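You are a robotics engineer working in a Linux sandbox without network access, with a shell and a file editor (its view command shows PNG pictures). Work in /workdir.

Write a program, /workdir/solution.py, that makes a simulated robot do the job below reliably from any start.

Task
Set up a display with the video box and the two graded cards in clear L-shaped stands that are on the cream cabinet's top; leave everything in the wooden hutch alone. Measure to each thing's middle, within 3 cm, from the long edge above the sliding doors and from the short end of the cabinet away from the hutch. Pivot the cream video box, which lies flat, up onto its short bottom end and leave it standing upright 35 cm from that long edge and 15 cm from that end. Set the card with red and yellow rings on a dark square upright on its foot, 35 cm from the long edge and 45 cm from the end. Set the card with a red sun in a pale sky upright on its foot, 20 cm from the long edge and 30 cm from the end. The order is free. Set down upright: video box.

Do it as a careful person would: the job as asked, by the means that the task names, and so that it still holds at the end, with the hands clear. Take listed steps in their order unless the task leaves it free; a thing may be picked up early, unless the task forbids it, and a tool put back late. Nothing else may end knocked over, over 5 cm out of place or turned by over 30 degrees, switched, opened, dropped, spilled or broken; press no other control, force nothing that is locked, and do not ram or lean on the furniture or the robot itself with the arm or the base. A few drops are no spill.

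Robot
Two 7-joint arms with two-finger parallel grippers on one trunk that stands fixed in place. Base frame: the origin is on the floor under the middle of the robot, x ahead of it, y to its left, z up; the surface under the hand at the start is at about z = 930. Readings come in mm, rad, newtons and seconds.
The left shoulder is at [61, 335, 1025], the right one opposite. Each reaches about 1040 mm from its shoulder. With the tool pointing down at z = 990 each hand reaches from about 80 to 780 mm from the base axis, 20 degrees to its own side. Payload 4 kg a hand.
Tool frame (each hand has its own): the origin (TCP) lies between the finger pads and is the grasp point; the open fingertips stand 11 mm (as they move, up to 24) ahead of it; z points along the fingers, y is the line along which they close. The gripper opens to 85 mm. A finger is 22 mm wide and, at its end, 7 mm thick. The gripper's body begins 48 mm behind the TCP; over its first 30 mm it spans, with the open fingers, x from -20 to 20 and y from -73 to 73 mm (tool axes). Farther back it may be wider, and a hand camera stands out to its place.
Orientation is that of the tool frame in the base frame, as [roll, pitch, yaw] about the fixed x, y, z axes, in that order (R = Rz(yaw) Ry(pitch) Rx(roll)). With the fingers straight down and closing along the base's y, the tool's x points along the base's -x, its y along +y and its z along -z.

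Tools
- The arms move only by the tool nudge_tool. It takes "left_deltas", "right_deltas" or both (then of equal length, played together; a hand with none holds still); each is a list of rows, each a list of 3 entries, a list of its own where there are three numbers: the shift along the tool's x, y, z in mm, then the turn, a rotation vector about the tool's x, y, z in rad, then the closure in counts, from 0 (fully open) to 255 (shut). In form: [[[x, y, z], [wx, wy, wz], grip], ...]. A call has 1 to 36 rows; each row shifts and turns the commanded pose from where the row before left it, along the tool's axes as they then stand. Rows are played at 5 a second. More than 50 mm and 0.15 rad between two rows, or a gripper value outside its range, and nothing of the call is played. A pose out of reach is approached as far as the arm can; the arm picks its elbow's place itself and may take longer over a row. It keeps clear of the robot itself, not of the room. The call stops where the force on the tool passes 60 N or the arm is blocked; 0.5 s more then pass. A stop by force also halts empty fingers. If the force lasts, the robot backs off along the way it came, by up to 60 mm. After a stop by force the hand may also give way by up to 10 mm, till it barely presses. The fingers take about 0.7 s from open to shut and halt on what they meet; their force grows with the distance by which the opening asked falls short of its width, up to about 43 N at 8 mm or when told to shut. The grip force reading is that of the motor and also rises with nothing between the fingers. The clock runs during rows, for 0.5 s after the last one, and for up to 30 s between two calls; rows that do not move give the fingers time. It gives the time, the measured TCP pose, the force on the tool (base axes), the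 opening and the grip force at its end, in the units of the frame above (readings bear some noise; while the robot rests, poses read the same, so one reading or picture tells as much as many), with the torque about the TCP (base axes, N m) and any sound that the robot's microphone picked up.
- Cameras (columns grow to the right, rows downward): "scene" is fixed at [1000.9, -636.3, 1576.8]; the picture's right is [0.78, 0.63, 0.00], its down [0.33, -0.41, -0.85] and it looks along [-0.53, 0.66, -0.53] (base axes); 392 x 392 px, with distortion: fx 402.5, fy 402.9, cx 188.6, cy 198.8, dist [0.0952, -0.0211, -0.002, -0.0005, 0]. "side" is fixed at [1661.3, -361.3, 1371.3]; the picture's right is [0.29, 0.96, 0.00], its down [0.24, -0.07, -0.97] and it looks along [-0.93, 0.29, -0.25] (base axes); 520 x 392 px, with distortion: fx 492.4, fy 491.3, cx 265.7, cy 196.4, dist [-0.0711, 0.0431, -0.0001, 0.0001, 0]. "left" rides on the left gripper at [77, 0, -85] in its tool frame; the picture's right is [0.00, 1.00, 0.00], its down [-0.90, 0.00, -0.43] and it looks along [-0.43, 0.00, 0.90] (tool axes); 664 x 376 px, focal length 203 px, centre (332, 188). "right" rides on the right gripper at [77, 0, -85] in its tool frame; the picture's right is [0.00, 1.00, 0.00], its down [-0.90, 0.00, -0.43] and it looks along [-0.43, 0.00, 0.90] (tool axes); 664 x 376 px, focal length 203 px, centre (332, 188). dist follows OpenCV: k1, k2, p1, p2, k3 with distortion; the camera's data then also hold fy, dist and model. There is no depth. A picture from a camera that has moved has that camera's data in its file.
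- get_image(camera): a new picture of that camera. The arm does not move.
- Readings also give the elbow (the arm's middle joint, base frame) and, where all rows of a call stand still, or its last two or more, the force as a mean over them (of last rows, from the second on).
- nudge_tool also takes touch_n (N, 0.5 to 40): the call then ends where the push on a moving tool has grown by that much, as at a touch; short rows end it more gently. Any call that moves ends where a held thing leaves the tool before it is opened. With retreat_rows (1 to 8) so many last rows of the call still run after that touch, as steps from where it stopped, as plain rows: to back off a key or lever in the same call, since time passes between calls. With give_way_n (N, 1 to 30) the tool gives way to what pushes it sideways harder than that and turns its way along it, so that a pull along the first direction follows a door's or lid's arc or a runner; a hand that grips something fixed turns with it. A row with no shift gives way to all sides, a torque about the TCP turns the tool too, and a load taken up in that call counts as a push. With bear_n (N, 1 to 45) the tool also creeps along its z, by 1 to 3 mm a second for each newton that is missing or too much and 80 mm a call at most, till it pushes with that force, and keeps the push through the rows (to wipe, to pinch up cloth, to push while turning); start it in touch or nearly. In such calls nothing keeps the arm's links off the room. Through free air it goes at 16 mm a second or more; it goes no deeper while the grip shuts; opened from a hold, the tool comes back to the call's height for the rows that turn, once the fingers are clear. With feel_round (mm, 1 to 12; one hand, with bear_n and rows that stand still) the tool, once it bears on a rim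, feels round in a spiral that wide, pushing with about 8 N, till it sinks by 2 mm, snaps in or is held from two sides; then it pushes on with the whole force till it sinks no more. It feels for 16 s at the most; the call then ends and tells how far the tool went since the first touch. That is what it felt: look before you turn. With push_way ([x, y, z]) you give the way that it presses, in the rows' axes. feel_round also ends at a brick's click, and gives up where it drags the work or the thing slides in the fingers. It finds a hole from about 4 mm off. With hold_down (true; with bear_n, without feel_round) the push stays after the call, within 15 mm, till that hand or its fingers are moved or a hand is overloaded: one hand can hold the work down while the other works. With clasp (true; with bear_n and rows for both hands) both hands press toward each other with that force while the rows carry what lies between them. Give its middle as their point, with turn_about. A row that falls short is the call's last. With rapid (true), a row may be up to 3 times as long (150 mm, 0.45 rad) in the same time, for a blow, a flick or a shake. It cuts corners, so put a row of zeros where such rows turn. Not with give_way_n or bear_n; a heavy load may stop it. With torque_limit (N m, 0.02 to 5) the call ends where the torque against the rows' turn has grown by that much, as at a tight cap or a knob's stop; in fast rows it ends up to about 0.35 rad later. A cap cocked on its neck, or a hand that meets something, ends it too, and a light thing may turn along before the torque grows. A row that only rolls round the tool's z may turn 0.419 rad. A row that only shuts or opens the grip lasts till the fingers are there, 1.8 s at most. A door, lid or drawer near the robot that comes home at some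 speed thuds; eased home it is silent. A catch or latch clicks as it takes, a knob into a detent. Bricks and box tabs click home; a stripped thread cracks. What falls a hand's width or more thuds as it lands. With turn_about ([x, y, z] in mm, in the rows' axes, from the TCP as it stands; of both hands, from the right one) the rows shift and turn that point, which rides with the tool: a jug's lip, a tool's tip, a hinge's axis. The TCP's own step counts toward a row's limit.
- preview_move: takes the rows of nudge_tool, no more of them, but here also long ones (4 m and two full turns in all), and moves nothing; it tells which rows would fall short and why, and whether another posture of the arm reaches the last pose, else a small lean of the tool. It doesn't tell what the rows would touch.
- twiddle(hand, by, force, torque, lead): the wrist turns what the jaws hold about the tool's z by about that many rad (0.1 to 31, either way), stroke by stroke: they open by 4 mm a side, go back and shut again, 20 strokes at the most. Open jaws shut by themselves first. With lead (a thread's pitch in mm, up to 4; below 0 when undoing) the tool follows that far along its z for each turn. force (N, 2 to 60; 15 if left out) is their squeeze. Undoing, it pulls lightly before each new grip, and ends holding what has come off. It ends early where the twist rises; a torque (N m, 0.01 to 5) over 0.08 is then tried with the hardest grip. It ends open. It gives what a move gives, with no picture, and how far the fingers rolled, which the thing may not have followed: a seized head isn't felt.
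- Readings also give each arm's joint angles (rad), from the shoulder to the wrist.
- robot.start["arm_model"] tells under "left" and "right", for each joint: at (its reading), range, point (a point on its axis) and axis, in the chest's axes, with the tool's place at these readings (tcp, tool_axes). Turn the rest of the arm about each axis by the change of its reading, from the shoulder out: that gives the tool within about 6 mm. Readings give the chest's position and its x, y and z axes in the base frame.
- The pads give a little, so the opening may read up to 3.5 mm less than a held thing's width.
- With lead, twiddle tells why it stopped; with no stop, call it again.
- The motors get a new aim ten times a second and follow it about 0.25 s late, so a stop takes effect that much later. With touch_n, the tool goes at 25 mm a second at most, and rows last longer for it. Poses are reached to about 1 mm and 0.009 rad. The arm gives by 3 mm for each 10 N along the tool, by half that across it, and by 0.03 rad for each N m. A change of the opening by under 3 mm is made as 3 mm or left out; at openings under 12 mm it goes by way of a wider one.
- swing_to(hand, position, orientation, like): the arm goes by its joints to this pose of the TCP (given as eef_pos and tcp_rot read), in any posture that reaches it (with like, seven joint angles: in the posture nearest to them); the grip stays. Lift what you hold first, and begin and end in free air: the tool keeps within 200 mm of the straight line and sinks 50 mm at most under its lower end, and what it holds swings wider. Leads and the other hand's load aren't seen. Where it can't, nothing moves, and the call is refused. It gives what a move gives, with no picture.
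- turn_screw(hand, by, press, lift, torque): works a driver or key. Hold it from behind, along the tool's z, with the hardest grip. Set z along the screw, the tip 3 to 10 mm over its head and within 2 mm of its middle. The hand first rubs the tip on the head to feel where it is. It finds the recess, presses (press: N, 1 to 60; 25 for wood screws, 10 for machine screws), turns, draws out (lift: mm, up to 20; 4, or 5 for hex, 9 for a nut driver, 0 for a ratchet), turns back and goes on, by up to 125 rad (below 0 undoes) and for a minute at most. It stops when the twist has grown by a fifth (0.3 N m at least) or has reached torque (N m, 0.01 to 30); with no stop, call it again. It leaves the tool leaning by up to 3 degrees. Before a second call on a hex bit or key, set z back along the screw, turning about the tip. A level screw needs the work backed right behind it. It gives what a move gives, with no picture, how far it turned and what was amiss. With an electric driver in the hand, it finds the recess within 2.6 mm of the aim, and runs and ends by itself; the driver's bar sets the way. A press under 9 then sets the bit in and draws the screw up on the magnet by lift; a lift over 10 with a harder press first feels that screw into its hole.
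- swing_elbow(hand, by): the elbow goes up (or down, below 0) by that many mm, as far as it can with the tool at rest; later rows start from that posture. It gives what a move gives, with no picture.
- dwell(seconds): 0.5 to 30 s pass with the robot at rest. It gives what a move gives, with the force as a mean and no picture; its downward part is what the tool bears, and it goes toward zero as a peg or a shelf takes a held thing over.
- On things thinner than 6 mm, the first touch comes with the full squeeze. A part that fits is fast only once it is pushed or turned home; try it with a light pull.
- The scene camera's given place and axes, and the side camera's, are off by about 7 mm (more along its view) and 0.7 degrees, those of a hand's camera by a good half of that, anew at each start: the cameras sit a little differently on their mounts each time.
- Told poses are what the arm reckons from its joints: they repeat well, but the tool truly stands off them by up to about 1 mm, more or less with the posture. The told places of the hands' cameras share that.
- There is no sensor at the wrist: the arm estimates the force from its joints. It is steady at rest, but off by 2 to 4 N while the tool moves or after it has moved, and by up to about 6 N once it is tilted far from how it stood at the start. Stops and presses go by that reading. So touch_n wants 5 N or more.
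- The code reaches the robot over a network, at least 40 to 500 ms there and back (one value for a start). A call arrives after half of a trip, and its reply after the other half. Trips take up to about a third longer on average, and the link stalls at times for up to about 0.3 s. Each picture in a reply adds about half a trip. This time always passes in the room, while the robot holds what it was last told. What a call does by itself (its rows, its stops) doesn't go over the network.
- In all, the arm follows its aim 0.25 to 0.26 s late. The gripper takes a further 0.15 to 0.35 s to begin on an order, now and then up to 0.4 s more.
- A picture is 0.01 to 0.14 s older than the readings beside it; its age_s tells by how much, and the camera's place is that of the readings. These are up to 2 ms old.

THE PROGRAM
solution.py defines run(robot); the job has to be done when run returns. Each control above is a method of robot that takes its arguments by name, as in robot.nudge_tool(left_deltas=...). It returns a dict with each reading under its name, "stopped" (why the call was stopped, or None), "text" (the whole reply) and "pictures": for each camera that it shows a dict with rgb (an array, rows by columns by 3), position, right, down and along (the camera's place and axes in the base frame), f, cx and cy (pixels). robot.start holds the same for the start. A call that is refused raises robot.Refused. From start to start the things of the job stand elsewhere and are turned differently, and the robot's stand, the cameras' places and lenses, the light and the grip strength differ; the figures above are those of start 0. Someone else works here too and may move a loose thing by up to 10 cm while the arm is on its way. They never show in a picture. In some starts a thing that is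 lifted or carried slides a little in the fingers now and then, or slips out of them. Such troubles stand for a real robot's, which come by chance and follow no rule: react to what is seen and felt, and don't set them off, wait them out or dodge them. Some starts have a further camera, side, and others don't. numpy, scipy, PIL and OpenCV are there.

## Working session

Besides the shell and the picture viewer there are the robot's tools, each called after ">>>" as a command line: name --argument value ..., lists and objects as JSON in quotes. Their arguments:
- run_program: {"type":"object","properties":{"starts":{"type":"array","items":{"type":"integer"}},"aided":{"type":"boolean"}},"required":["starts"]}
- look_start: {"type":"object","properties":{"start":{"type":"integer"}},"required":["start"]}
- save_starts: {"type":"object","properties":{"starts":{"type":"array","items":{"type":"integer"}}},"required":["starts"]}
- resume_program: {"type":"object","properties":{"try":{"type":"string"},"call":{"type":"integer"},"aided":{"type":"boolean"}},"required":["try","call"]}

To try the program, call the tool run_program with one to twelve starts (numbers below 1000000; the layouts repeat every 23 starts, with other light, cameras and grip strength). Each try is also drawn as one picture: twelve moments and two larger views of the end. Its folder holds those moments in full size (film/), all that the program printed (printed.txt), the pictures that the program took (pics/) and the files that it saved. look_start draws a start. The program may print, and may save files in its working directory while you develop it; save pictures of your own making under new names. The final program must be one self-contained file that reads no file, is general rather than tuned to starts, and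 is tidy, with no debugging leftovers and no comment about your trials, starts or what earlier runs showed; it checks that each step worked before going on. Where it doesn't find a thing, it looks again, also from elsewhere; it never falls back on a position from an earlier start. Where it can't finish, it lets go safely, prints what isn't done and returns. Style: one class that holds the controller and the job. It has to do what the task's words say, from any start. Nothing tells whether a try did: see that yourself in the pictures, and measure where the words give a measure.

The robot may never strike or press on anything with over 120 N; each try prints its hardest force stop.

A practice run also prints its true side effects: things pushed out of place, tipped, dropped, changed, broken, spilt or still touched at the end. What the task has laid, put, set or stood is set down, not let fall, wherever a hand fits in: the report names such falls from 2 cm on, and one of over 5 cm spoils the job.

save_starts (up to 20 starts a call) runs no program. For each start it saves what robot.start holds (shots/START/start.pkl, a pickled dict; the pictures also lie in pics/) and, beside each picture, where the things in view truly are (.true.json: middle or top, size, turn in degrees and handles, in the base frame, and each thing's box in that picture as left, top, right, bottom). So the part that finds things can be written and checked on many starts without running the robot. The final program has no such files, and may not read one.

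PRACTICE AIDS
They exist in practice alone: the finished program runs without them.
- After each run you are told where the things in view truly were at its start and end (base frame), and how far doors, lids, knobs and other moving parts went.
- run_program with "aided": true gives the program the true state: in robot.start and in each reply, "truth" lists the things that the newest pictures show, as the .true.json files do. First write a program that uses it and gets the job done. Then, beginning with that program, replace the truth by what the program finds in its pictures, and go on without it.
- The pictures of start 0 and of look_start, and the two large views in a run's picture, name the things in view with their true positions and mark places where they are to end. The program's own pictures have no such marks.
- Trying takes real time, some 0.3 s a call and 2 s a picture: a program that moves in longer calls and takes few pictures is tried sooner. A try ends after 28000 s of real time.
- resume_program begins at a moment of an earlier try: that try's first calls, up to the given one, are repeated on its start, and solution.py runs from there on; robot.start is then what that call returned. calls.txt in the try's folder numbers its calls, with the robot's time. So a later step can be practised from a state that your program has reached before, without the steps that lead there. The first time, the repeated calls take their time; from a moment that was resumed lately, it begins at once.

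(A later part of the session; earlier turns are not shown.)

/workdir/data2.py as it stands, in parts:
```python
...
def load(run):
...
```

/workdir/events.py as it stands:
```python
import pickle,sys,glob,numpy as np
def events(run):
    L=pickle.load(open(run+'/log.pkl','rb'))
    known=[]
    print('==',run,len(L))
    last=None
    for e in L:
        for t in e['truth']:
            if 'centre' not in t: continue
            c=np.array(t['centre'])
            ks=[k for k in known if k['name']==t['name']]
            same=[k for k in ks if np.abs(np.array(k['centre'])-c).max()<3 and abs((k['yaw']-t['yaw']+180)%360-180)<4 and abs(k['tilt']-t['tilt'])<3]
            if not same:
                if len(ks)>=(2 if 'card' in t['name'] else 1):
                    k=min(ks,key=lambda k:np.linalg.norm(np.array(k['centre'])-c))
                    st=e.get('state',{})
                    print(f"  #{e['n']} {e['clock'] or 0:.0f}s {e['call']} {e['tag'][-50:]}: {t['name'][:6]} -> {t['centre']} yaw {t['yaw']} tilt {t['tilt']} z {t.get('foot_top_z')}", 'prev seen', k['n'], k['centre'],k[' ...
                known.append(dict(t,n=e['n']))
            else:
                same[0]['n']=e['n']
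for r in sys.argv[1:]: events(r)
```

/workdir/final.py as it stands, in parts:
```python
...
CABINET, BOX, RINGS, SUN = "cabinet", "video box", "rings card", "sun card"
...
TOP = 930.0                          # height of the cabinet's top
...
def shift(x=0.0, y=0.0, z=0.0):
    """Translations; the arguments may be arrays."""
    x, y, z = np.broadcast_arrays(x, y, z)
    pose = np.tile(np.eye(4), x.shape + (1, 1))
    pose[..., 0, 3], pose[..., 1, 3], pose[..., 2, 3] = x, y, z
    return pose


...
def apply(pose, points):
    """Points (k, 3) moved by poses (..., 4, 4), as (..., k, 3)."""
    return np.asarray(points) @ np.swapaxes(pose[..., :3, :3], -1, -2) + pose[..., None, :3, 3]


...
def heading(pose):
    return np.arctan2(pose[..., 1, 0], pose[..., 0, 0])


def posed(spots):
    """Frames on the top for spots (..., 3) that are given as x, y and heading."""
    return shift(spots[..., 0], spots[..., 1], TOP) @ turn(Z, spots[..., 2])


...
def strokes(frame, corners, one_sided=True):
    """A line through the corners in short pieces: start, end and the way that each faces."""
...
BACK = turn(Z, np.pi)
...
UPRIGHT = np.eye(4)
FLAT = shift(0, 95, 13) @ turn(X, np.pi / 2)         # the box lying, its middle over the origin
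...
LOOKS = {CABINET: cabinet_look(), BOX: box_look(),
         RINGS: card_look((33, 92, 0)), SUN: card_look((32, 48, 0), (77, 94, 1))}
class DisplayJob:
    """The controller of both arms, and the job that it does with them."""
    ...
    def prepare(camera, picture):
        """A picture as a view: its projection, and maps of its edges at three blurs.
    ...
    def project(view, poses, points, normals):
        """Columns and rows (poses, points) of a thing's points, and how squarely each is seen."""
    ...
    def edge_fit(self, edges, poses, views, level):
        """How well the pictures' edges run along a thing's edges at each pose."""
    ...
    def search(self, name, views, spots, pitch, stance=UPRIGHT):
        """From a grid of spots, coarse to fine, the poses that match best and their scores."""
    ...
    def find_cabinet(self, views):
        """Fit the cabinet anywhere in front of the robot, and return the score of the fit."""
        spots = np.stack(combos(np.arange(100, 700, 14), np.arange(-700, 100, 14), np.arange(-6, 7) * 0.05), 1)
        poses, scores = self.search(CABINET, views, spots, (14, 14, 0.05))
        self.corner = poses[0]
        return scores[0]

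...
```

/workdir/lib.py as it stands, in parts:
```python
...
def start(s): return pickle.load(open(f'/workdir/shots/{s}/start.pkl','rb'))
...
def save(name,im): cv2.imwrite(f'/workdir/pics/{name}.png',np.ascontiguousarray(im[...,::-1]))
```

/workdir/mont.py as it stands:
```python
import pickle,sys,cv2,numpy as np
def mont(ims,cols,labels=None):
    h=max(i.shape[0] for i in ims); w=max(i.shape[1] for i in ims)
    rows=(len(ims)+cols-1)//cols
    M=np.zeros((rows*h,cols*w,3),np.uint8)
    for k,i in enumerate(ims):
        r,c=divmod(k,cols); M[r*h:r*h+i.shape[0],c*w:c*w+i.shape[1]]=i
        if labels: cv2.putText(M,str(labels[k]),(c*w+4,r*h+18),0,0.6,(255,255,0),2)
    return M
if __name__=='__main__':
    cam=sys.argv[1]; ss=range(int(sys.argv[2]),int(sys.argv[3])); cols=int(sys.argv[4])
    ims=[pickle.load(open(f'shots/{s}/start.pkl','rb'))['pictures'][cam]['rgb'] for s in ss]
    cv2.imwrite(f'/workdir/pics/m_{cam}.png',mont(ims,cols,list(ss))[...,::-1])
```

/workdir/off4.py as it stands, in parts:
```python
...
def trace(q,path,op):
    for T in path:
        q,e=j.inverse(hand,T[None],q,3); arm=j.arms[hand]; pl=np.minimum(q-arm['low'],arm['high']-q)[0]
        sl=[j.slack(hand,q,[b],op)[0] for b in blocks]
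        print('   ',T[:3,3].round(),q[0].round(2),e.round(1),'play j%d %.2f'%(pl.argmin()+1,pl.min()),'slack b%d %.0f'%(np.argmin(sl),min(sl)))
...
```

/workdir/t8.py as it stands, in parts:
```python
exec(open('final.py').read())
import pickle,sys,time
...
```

>>> run_program --starts '[6,13,29,3]' --aided true

```text
start 6: the program ran to its end; ended at 404 s after 153 calls; force stops 0; side effects: none; picture: runs/012_start6/film.png
truly, at the start (base frame, mm): video box middle [460.0, -70.0, 943.0], turned -90.0 degrees; cream cabinet top top [675.0, 30.0, 930.0], turned -90.0 degrees; graded trading card middle [619.0, 212.0, 999.0], turned -87.0 degrees; graded trading card middle [856.0, 265.0, 999.0], turned -72.0 degrees; paperback book middle [538.0, 523.0, 1064.0], turned 0.0 degrees; paperback book middle [543.0, 546.0, 1064.0], turned 0.0 degrees; paperback book middle [542.0, 569.0, 1064.0], turned 0.0 degrees; paperback book middle [536.0, 593.0, 1064.0], turned 0.0 degrees; paperback book middle [539.0, 618.0, 1064.0], turned 0.0 degrees; compact disc case middle [560.0, 600.0, 1280.0], turned -91.0 degrees; compact disc case middle [560.0, 600.0, 1291.0], turned -87.0 degrees; paperback book middle [537.0, 641.0, 1064.0], turned 0.0 degrees; compact disc case middle [560.0, 600.0, 1301.0], turned -92.0 degrees; compact disc case middle [560.0, 600.0, 1311.0], turned -93.0 degrees; paperback book middle [540.0, 666.0, 1064.0], turned 0.0 degrees
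truly, at the end (base frame, mm): video box middle [750.0, -94.0, 1025.0], turned -12.0 degrees; cream cabinet top top [675.0, 30.0, 930.0], turned -90.0 degrees; graded trading card middle [748.0, 204.0, 999.0], turned -142.0 degrees; graded trading card middle [611.0, 59.0, 999.0], turned -160.0 degrees; paperback book middle [538.0, 523.0, 1064.0], turned 0.0 degrees

start 13: the program ran to its end; ended at 392 s after 146 calls; force stops 0; side effects: none; picture: runs/012_start13/film.png
truly, at the start (base frame, mm): video box middle [410.0, -120.0, 943.0], turned -90.0 degrees; cream cabinet top top [625.0, -20.0, 930.0], turned -90.0 degrees; graded trading card middle [446.0, 42.0, 999.0], turned 179.0 degrees; graded trading card middle [821.0, 0.0, 999.0], turned 174.0 degrees; paperback book middle [488.0, 473.0, 1064.0], turned 0.0 degrees; paperback book middle [493.0, 496.0, 1064.0], turned 0.0 degrees; paperback book middle [492.0, 519.0, 1064.0], turned 0.0 degrees; trinket box middle [747.0, 280.0, 960.0], turned 0.0 degrees; paperback book middle [486.0, 543.0, 1064.0], turned 0.0 degrees; compact disc case middle [510.0, 550.0, 1280.0], turned -91.0 degrees; compact disc case middle [510.0, 550.0, 1291.0], turned -87.0 degrees; compact disc case middle [510.0, 550.0, 1301.0], turned -92.0 degrees; compact disc case middle [510.0, 550.0, 1311.0], turned -93.0 degrees
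truly, at the end (base frame, mm): video box middle [705.0, -150.0, 1025.0], turned -29.0 degrees; cream cabinet top top [625.0, -20.0, 930.0], turned -90.0 degrees; graded trading card middle [703.0, 153.0, 999.0], turned 178.0 degrees; graded trading card middle [551.0, 4.0, 999.0], turned 180.0 degrees; compact disc case middle [510.0, 550.0, 1301.0], turned -92.0 degrees; compact disc case middle [510.0, 550.0, 1291.0], turned -87.0 degrees; compact disc case middle [510.0, 550.0, 1311.0], turned -93.0 degrees; compact disc case middle [510.0, 550.0, 1280.0], turned -91.0 degrees; paperback book middle [488.0, 473.0, 1064.0], turned 0.0 degrees; paperback book middle [493.0, 496.0, 1064.0], turned 0.0 degrees; paperback book middle [492.0, 519.0, 1064.0], turned 0.0 degrees; paperback book middle [486.0, 543.0, 1064.0], turned 0.0 degrees; paperback book middle [489.0, 568.0, 1064.0], turned 0.0 degrees

start 29: the program ran to its end; ended at 528 s after 216 calls; force stops 0; side effects: none; picture: runs/012_start29/film.png
truly, at the start (base frame, mm): video box middle [460.0, -70.0, 943.0], turned -90.0 degrees; cream cabinet top top [675.0, 30.0, 930.0], turned -90.0 degrees; graded trading card middle [619.0, 212.0, 999.0], turned -87.0 degrees; graded trading card middle [856.0, 265.0, 999.0], turned -72.0 degrees; paperback book middle [538.0, 523.0, 1064.0], turned 0.0 degrees; paperback book middle [543.0, 546.0, 1064.0], turned 0.0 degrees; paperback book middle [542.0, 569.0, 1064.0], turned 0.0 degrees; paperback book middle [536.0, 593.0, 1064.0], turned 0.0 degrees; paperback book middle [539.0, 618.0, 1064.0], turned 0.0 degrees; paperback book middle [537.0, 641.0, 1064.0], turned 0.0 degrees
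truly, at the end (base frame, mm): video box middle [754.0, -98.0, 1025.0], turned -11.0 degrees; cream cabinet top top [675.0, 30.0, 930.0], turned -90.0 degrees; graded trading card middle [752.0, 204.0, 999.0], turned -133.0 degrees; graded trading card middle [598.0, 52.0, 999.0], turned -140.0 degrees; paperback book middle [538.0, 523.0, 1064.0], turned 0.0 degrees

start 3: the program ran to its end; ended at 468 s after 193 calls; force stops 0; side effects: none; picture: runs/012_start3/film.png
truly, at the start (base frame, mm): video box middle [360.0, -120.0, 943.0], turned -90.0 degrees; cream cabinet top top [575.0, -20.0, 930.0], turned -90.0 degrees; graded trading card middle [382.0, 129.0, 999.0], turned 157.0 degrees; graded trading card middle [769.0, 225.0, 999.0], turned -47.0 degrees; paperback book middle [443.0, 496.0, 1064.0], turned 0.0 degrees; paperback book middle [442.0, 519.0, 1064.0], turned 0.0 degrees; paperback book middle [436.0, 543.0, 1064.0], turned 0.0 degrees; compact disc case middle [460.0, 550.0, 1280.0], turned -91.0 degrees; compact disc case middle [460.0, 550.0, 1291.0], turned -87.0 degrees; compact disc case middle [460.0, 550.0, 1301.0], turned -92.0 degrees; paperback book middle [439.0, 568.0, 1064.0], turned 0.0 degrees; compact disc case middle [460.0, 550.0, 1311.0], turned -93.0 degrees; paperback book middle [437.0, 591.0, 1064.0], turned 0.0 degrees; paperback book middle [440.0, 616.0, 1064.0], turned 0.0 degrees; paperback book middle [442.0, 639.0, 1064.0], turned 0.0 degrees
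truly, at the end (base frame, mm): video box middle [651.0, -149.0, 1025.0], turned -29.0 degrees; cream cabinet top top [575.0, -20.0, 930.0], turned -90.0 degrees; graded trading card middle [648.0, 152.0, 999.0], turned 175.0 degrees; graded trading card middle [507.0, -4.0, 999.0], turned -58.0 degrees; compact disc case middle [460.0, 550.0, 1301.0], turned -92.0 degrees; compact disc case middle [460.0, 550.0, 1291.0], turned -87.0 degrees; compact disc case middle [460.0, 550.0, 1311.0], turned -93.0 degrees; compact disc case middle [460.0, 550.0, 1280.0], turned -91.0 degrees; paperback book middle [443.0, 496.0, 1064.0], turned 0.0 degrees; paperback book middle [442.0, 519.0, 1064.0], turned 0.0 degrees; paperback book middle [436.0, 543.0, 1064.0], turned 0.0 degrees; paperback book middle [439.0, 568.0, 1064.0], turned 0.0 degrees; paperback book middle [437.0, 591.0, 1064.0], turned 0.0 degrees
```

```bash
cd /workdir; cat > rep.py <<'EOF'
"""Short report of runs: doubts, stops, failures, tilts."""
import sys,re,pickle,numpy as np
for run in sys.argv[1:]:
    T=open(run+'/trace.txt').read().split('\n'); print('==',run, 'surveys',sum('] survey' in l or ' survey [' in l for l in T))
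    for i,l in enumerate(T):
        if 'STOP' in l or 'refused' in l: print('  ',l[:170])
        elif re.search(r'confirm .*False',l):
            print('  ',l[:60],' | '.join(x.split('->')[1][:-5] for x in T[i-3:i] if 'whereabouts' in x))
        elif re.search(r'(take|let_go|aim|push|survey|plan_\w+) \[.*-> (False|None)',l): print('  ',l[:150])
EOF
python rep.py runs/012_start*; python events.py runs/012_start6 runs/012_start29 runs/012_start13 | grep -E "==|take|let_go|swing|get_im|tilt [3-9]|tilt [1-9][0-9]" | cut -c1-170
```

```text
== runs/012_start13 surveys 2
      STOP 51 nudge_tool stopped in row 5 (right hand): the force on the tool changed by as much as was asked; the commanded pose now lies on the row's line, as far along as
      STOP 52 nudge_tool stopped in row 4 (right hand): the force on the tool changed by as much as was asked; the commanded pose now lies on the row's line, as far along as
== runs/012_start29 surveys 3
      STOP 56 nudge_tool stopped in row 5 (right hand): the force on the tool changed by as much as was asked; the commanded pose now lies on the row's line, as far along as
      STOP 57 nudge_tool stopped in row 5 (right hand): the force on the tool changed by as much as was asked; the commanded pose now lies on the row's line, as far along as
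   [269s #111]   confirm ['rings card'] -> False (3s)  0.20 / 0.21 at [758. -73.] |  0.44 / 0.19 at [649. 211.] |  0.26 / 0.50 at [623.  71.]
== runs/012_start3 surveys 3
   [72s #31] plan_pivot [] -> None (0s)
      STOP 98 nudge_tool stopped in row 4 (right hand): the force on the tool changed by as much as was asked; the commanded pose now lies on the row's line, as far along as
      STOP 99 nudge_tool stopped in row 4 (right hand): the force on the tool changed by as much as was asked; the commanded pose now lies on the row's line, as far along as
== runs/012_start6 surveys 2
      STOP 52 nudge_tool stopped in row 5 (right hand): the force on the tool changed by as much as was asked; the commanded pose now lies on the row's line, as far along as
      STOP 53 nudge_tool stopped in row 5 (right hand): the force on the tool changed by as much as was asked; the commanded pose now lies on the row's line, as far along as
      STOP 92 nudge_tool stopped in row 5 (left hand): the force on the tool changed by as much as was asked; the commanded pose now lies on the row's line, as far along as 
      STOP 93 nudge_tool stopped in row 4 (left hand): the force on the tool changed by as much as was asked; the commanded pose now lies on the row's line, as far along as 
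== runs/012_start6 154
  #50 156s nudge_tool /pivot:: video  -> [533.0, -84.0, 1022.0] yaw -59.0 tilt 24 z [930.0, 1114.0] prev seen 49 [460.0, -70.0, 943.0] -90.0
  #89 234s nudge_tool /carry:/take:: graded -> [897.0, 282.0, 999.0] yaw -141.0 tilt 0 z [930.0, 1068.0] prev seen 88 [856.0, 265.0, 999.0] -72.0
  #90 242s nudge_tool /carry:: graded -> [683.0, 99.0, 1007.0] yaw -155.0 tilt 6 z [935.0, 1080.0] prev seen 90 [619.0, 212.0, 999.0] -87.0
  #91 244s nudge_tool /carry:: graded -> [615.0, 62.0, 1004.0] yaw -160.0 tilt 5 z [932.0, 1076.0] prev seen 90 [683.0, 99.0, 1007.0] -155.0
  #92 246s nudge_tool /carry:/set_down:left: graded -> [615.0, 61.0, 1001.0] yaw -160.0 tilt 4 z [929.0, 1073.0] prev seen 91 [615.0, 62.0, 1004.0] -160.0
  #94 251s nudge_tool /carry:/let_go:: graded -> [611.0, 59.0, 999.0] yaw -160.0 tilt 0 z [930.0, 1067.0] prev seen 93 [615.0, 61.0, 1001.0] -160.0
  #114 287s nudge_tool /carry:/take:: graded -> [621.0, 214.0, 999.0] yaw -102.0 tilt 0 z [930.0, 1068.0] prev seen 113 [619.0, 212.0, 999.0] -87.0
== runs/012_start29 217
  #54 152s nudge_tool /pivot:: video  -> [533.0, -82.0, 1021.0] yaw -58.0 tilt 26 z [930.0, 1112.0] prev seen 53 [460.0, -70.0, 943.0] -90.0
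  #95 230s nudge_tool /carry:/take:: graded -> [896.0, 283.0, 1000.0] yaw -137.0 tilt 2 z [930.0, 1070.0] prev seen 94 [856.0, 265.0, 999.0] -72.0
  #160 392s nudge_tool /carry:/take:: graded -> [617.0, 68.0, 999.0] yaw -140.0 tilt 0 z [930.0, 1068.0] prev seen 159 [618.0, 71.0, 1000.0] -137.0
  #180 427s nudge_tool /carry:/take:: graded -> [624.0, 218.0, 999.0] yaw -114.0 tilt 0 z [930.0, 1068.0] prev seen 179 [619.0, 212.0, 999.0] -87.0
== runs/012_start13 147
  #49 153s nudge_tool /pivot:: video  -> [486.0, -134.0, 1023.0] yaw -57.0 tilt 25 z [930.0, 1116.0] prev seen 48 [410.0, -120.0, 943.0] -90.0
  #87 230s nudge_tool /carry:/take:: graded -> [820.0, -1.0, 999.0] yaw -180.0 tilt 0 z [930.0, 1068.0] prev seen 86 [821.0, 0.0, 999.0] 174.0
  #110 281s nudge_tool /carry:/take:: graded -> [446.0, 46.0, 999.0] yaw 179.0 tilt 0 z [930.0, 1068.0] prev seen 109 [446.0, 42.0, 999.0] 179.0
```

```bash
cd /workdir && cat > piv.py <<'EOF'
import pickle,sys,numpy as np
for run in sys.argv[1:]:
    L=pickle.load(open(run+'/log.pkl','rb')); out=run[5:]
    for i,e in enumerate(L):
        if e['call']=='nudge_tool' and e['tag'].startswith('/pivot') and ('take' in e['tag'] or ('take' in L[i-1]['tag'] or 'take' in L[i-2]['tag']) or 'set_down' in e['tag']):
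            h=[k for k in e['kw'] if 'deltas' in k][0][:-7]; s=e['state']
            b=[t for t in e['truth'] if t['name']=='video box']
            if 'take' in e['tag'] and b:
                bel=e['things']['video box']; mid=bel[:3,3]+bel[:3,2]*95
                out+=f" err {(mid[:2]-b[0]['centre'][:2]).round()} cor {(e['corner'][0,3]-(b[0]['centre'][0]-60)):.0f} w{s[h+'_grip_width']}"
            out+=f" |z{s[h+'_eef_pos'][2]:.0f} F{np.round(s[h+'_contact_force']).astype(int)}"+(f" t{b[0]['tilt']}" if b else '')
    print(out)
EOF
python piv.py runs/011_start1[045678] runs/011_start7 runs/012_start*; python - <<'EOF'
import pickle
L=pickle.load(open('/workdir/runs/012_start13/log.pkl','rb'))
print(L[51]['state']['text'][:700])
EOF
grep -A2 "survey \[" runs/012_start3/trace.txt | cut -c1-250 | head -6
```

```text
011_start10 err [-3. -2.] cor 1 w25.1 |z943 F[-1  0  3] t90 |z1102 F[-2  0  6] t26 |z1114 F[-4 -1 14] t1 |z1114 F[-4 -1 23] t1
011_start14 err [-0. -5.] cor -5 w25.1 |z943 F[ 0 -3 -4] t90 |z1108 F[ 0 -1  4] t25 |z1120 F[-2 -3 12] t1 |z1120 F[-3 -3 20] t1
011_start15 err [-3. -3.] cor -1 w25.2 |z943 F[-3  0 -1] t90 |z1105 F[-6 -2  7] t26 |z1117 F[-6 -4 17] t3 |z1117 F[-2  0  1] t2 |z1117 F[0 0 0] t1
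011_start16 err [-3.  1.] cor -3 w25.1 |z943 F[ 2  3 -1] t90 |z1102 F[2 2 4] t25 |z1114 F[-2  3 14] t0 |z1114 F[0 0 2] t0 |z1114 F[ 2  2 -2] t0
011_start17 err [-4. -1.] cor 1 w25.2 |z943 F[ 2  2 -2] t90 |z1100 F[-2  0  7] t25 |z1112 F[-2 -4 20] t2 |z1112 F[ 3 -1 -3] t2 |z1112 F[ 2  1 -2] t2
011_start18 err [-4. -0.] cor 2 w24.0 |z942 F[-1  1  2] t90 |z1100 F[-4 -1  8] t26 |z1112 F[-3  0 22] t0 |z1112 F[-1  1  2] t0 |z1112 F[ 1 -1  3] t0
011_start7 err [-2.  1.] cor -1 w25.2 |z943 F[ 0 -2  2] t90 |z1103 F[-1  1  6] t26 |z1115 F[ 3  1 15] t1 |z1115 F[ 3  2 24] t1 |z1112 F[ 1  0 -1] t1 |z1112 F[1 1 5] t1
012_start13 err [2. 4.] cor 3 w22.8 |z942 F[-2  3  4] t90 |z1102 F[0 1 1] t25 |z1112 F[1 2 6] t1 |z1112 F[1 2 4] t1 |z1112 F[1 2 3] t1
012_start29 err [-3.  4.] cor 1 w23.9 |z942 F[ 0 -4 -1] t90 |z1101 F[ 1 -2  4] t26 |z1113 F[-1 -2 12] t1 |z1113 F[ 0 -1 -1] t1 |z1113 F[1 0 0] t1
012_start3 err [3. 3.] cor 13 w23.7 |z942 F[-1 -1 -1] t90 |z1094 F[ 2 -2 -2] t25 |z1104 F[ 1 -1  0] t0 |z1104 F[1 0 1] t0 |z1104 F[0 0 1] t0
012_start6 err [2. 4.] cor 1 w24.4 |z942 F[-1 -2  1] t90 |z1105 F[-2 -2  1] t24 |z1116 F[-4 -4  6] t0 |z1116 F[ 0 -2  1] t0 |z1116 F[ 0 -2  2] t0
clock: 159.1
left_eef_pos: [260.8, 260.2, 1298.6]
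left_tcp_rot: [-3.14, 0.824, 2.485]
left_contact_force: [-0.7, 0.8, 1.2]
left_torque: [0.17, 0.06, -0.03]
left_grip_width: 85.2
left_finger_force: 0.1
left_joint angles: [1.306, -0.817, 0.127, 1.712, 0.469, 1.48, 2.763]
left_elbow: [-15.1, 627.1, 1314.0]
right_eef_pos: [513.1, -101.8, 1111.5]
right_tcp_rot: [3.129, 0.702, 2.628]
right_contact_force: [0.6, 1.8, 4.5]
right_torque: [-0.12, -0.03, -0.17]
right_grip_width: 22.8
right_finger_force: 24.7
right_joint angles: [0.649, 0.311, -0.288, 1.525, 0.817, 1.295, 1.489]
right_elbow: [164.1, -258.0, 1426.0]
right joints allow a turn about the tool's z of: [4.712, -1.571]
chest position: [-0.1, 0.
[72s #31] survey [] -> True (233s)
        corner [ 289.  -290.5] -1.4 {'video box': ([363.0, -127.0, 943.0], -89, 'flat'), 'rings card': ([386.0, 127.0, 930.0], 155, ''), 'sun card': ([770.0, 221.0, 930.0], -50, '')} [([810.0, 476.0], [105.0, 70.0]), ([337.0, 480.0], [35.0, 120.0])]
        truth  {('video', (360.0, -120.0, 943.0)): (-90.0, 90), ('grade', (382.0, 129.0, 999.0)): (157.0, 0), ('grade', (769.0, 225.0, 999.0)): (-47.0, 0), ('trink', (800.0, 447.0, 960.0)): (0.0, 0)}
--
[187s #77]   survey [] -> True (179s)
        corner [ 299.8 -295.4] -0.4 {'video box': ([350.0, -119.0, 943.0], -89, 'flat'), 'rings card': ([386.0, 127.0, 930.0], 155, ''), 'sun card': ([774.0, 224.0, 930.0], -47, '')} [([807.0, 477.0], [110.0, 70.0]), ([335.0, 471.0], [130.0, 35.0])]
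```

```bash
cd /workdir && python data2.py d3.pkl runs/012_start* >/dev/null; cat > t10.py <<'EOF'
exec(open('final.py').read())
import pickle,sys,time
from lib import start
class R: pass
r=R(); r.start=start(0); j=DisplayJob(r)
def tp(t): return posed(np.r_[t['centre'][:2],np.radians(t['yaw'])])@(FLAT if t['tilt']>45 else UPRIGHT)
FR=shift(y=-13)
G={'cab near':(CABINET,strokes(np.eye(4),[(0,660,0),(0,0,0)],False),0),'cab end':(CABINET,strokes(np.eye(4),[(0,0,0),(550,0,0)],False),1),
 'cab far':(CABINET,strokes(np.eye(4),[(550,660,0),(550,0,0)],False),0),'hutch foot':(CABINET,strokes(shift(165,670),[(-105,0,0),(105,0,0)]),1),
 'hutch near':(CABINET,strokes(shift(165,670),[(-105,0,0),(-105,0,250)]),0),'hutch far':(CABINET,strokes(shift(165,670),[(105,0,0),(105,0,250)]),0)}
for z in (48,): G[f'front{z}']=(BOX,strokes(FR,[(-52,0,z),(52,0,z)]),2)
for z in (122,152): G[f'back{z}']=(BOX,strokes(BACK@FR,[(-40,0,z),(40,0,z)]),2)
for x in (-41.5,41.5): G[f'backx{x}']=(BOX,strokes(BACK@FR,[(x,0,122),(x,0,152)]),0)
for nm,f in (('F',FR),('B',BACK@FR)):
    for x in (-52.5,52.5): G[f'{nm}side{x}']=(BOX,strokes(f,[(x,0,0),(x,0,190)]),0)
    for z in (0,190): G[f'{nm}end{z}']=(BOX,strokes(f,[(-52,0,z),(52,0,z)]),2)
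off=np.arange(-12,13,2); S={k:[] for k in G}; errs=[]
for f in ('d2.pkl','d3.pkl'):
  for d in pickle.load(open(f,'rb')):
    for s in d['surveys'][:1]+d['surveys'][-1:]:
        V=[j.prepare(c,p) for c,p in zip(s['cams'],s['pics'])]
        P={CABINET:shift(*d['corner'],TOP),BOX:tp(s['truth']['box'])}
        for k,(n,e,ax) in G.items():
            S[k].append(j.edge_fit(np.float32(e),P[n]@shift(*np.outer(np.eye(3)[ax],off)),V,2))
        j.find_cabinet(V); errs.append(f"{d['run'][14:]}:{(j.corner[:2,3]-d['corner']).round().astype(int)}{np.degrees(heading(j.corner)):.1f}")
print('           ',' '.join(f'{o:4d}' for o in off))
for k in G: print(f'{k:11s}',' '.join(f'{v*100:4.0f}' for v in np.mean(S[k],0)))
print(' '.join(errs))
EOF
python t10.py
```

```text
             -12  -10   -8   -6   -4   -2    0    2    4    6    8   10   12
cab near      -1    3    9   13   14   13   12    8    5    1   -3   -4   -5
cab end        1    4    7   13   18   22   23   23   22   19   13    7    2
cab far        3    8   12   17   21   25   27   26   24   20   16   13   10
hutch foot     6    7    7    8   10   15   20   23   22   18   14   10    8
hutch near     6    8    8    7    7    7    4    2    1   -1   -2   -4   -4
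hutch far      3    4    5    7    9   13   15   14   10    4   -1   -6   -8
front48        3    3    4    5    6    6    6    6    5    4    3    1   -0
back122        1    2    0    0    2    4    8   10   11    9    5    2    2
back152        5    5    4    4    5    5    6    7    6    5    3    0   -1
backx-41.5    -3   -3   -1    1    3    6    7    7    7    7    7    6    5
backx41.5      5    6    6    7    8    7    4    1   -2   -4   -5   -6   -5
Fside-52.5     2    2    2    3    3    3    2    2    2    1   -1   -2   -2
Fside52.5      2    2    2    3    4    5    5    4    4    3    2    0   -0
Fend0          1    1    1    1    1    1    1    1    1    1    0    0    0
Fend190       -2   -0    2    3    3    3    3    3    3    3    2    0   -1
Bside-52.5     5    8   11   13   15   16   15   14   10    7    4    2   -0
Bside52.5      2    4    6   10   13   14   13   12    9    7    4    2   -1
Bend0         -0   -0    0    2    5    7   10   10    9    6    2   -1   -2
Bend190       -3   -3   -1    1    4    6    8    9    9    7    4   -1   -1
10:[ 1 -2]0.7 10:[-5  3]0.0 13:[3 4]0.0 13:[-5  6]-0.7 14:[-5 -4]-0.2 14:[-4 -4]0.0 15:[-1 -2]0.2 15:[ 4 -2]0.7 16:[-3  2]-0.2 16:[-3  4]-0.2 17:[ 1 -1]0.0 17:[ 2 -1]0.2 18:[ 2 -3]0.0 18:[-1 -3]0.5 7:[-1  1]0.2 7:[-3  2]0.0 13:[3 3]0.0 13:[7 2]0.3 29:[1 6]-0.2 29:[1 4]0.2 3:[-11  10]-1.4 3:[3 5]0.0 6:[1 3]0.4 6:[-1  3]0.0
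```

```bash
cd /workdir && cat > t11.py <<'EOF'
exec(open('final.py').read())
import pickle
from lib import save,project
from mont import mont
d=[d for d in pickle.load(open('d3.pkl','rb')) if d['run'].endswith('start3')][0]
s=d['surveys'][0]; ims=[]
P=shift(*d['corner'],TOP)
for p in s['pics']:
    im=p['rgb'].copy(); E=apply(P,LOOKS[CABINET][0][::2,0]); E=E[(E-p['position'])@p['along']>30]
    for u,v in project(p,E): cv2.circle(im,(int(u),int(v)),1,(0,0,255),-1)
    ims.append(im)
save('cab',mont(ims,3,s['cams']))
EOF
python t11.py
```

```text
(no output)
```

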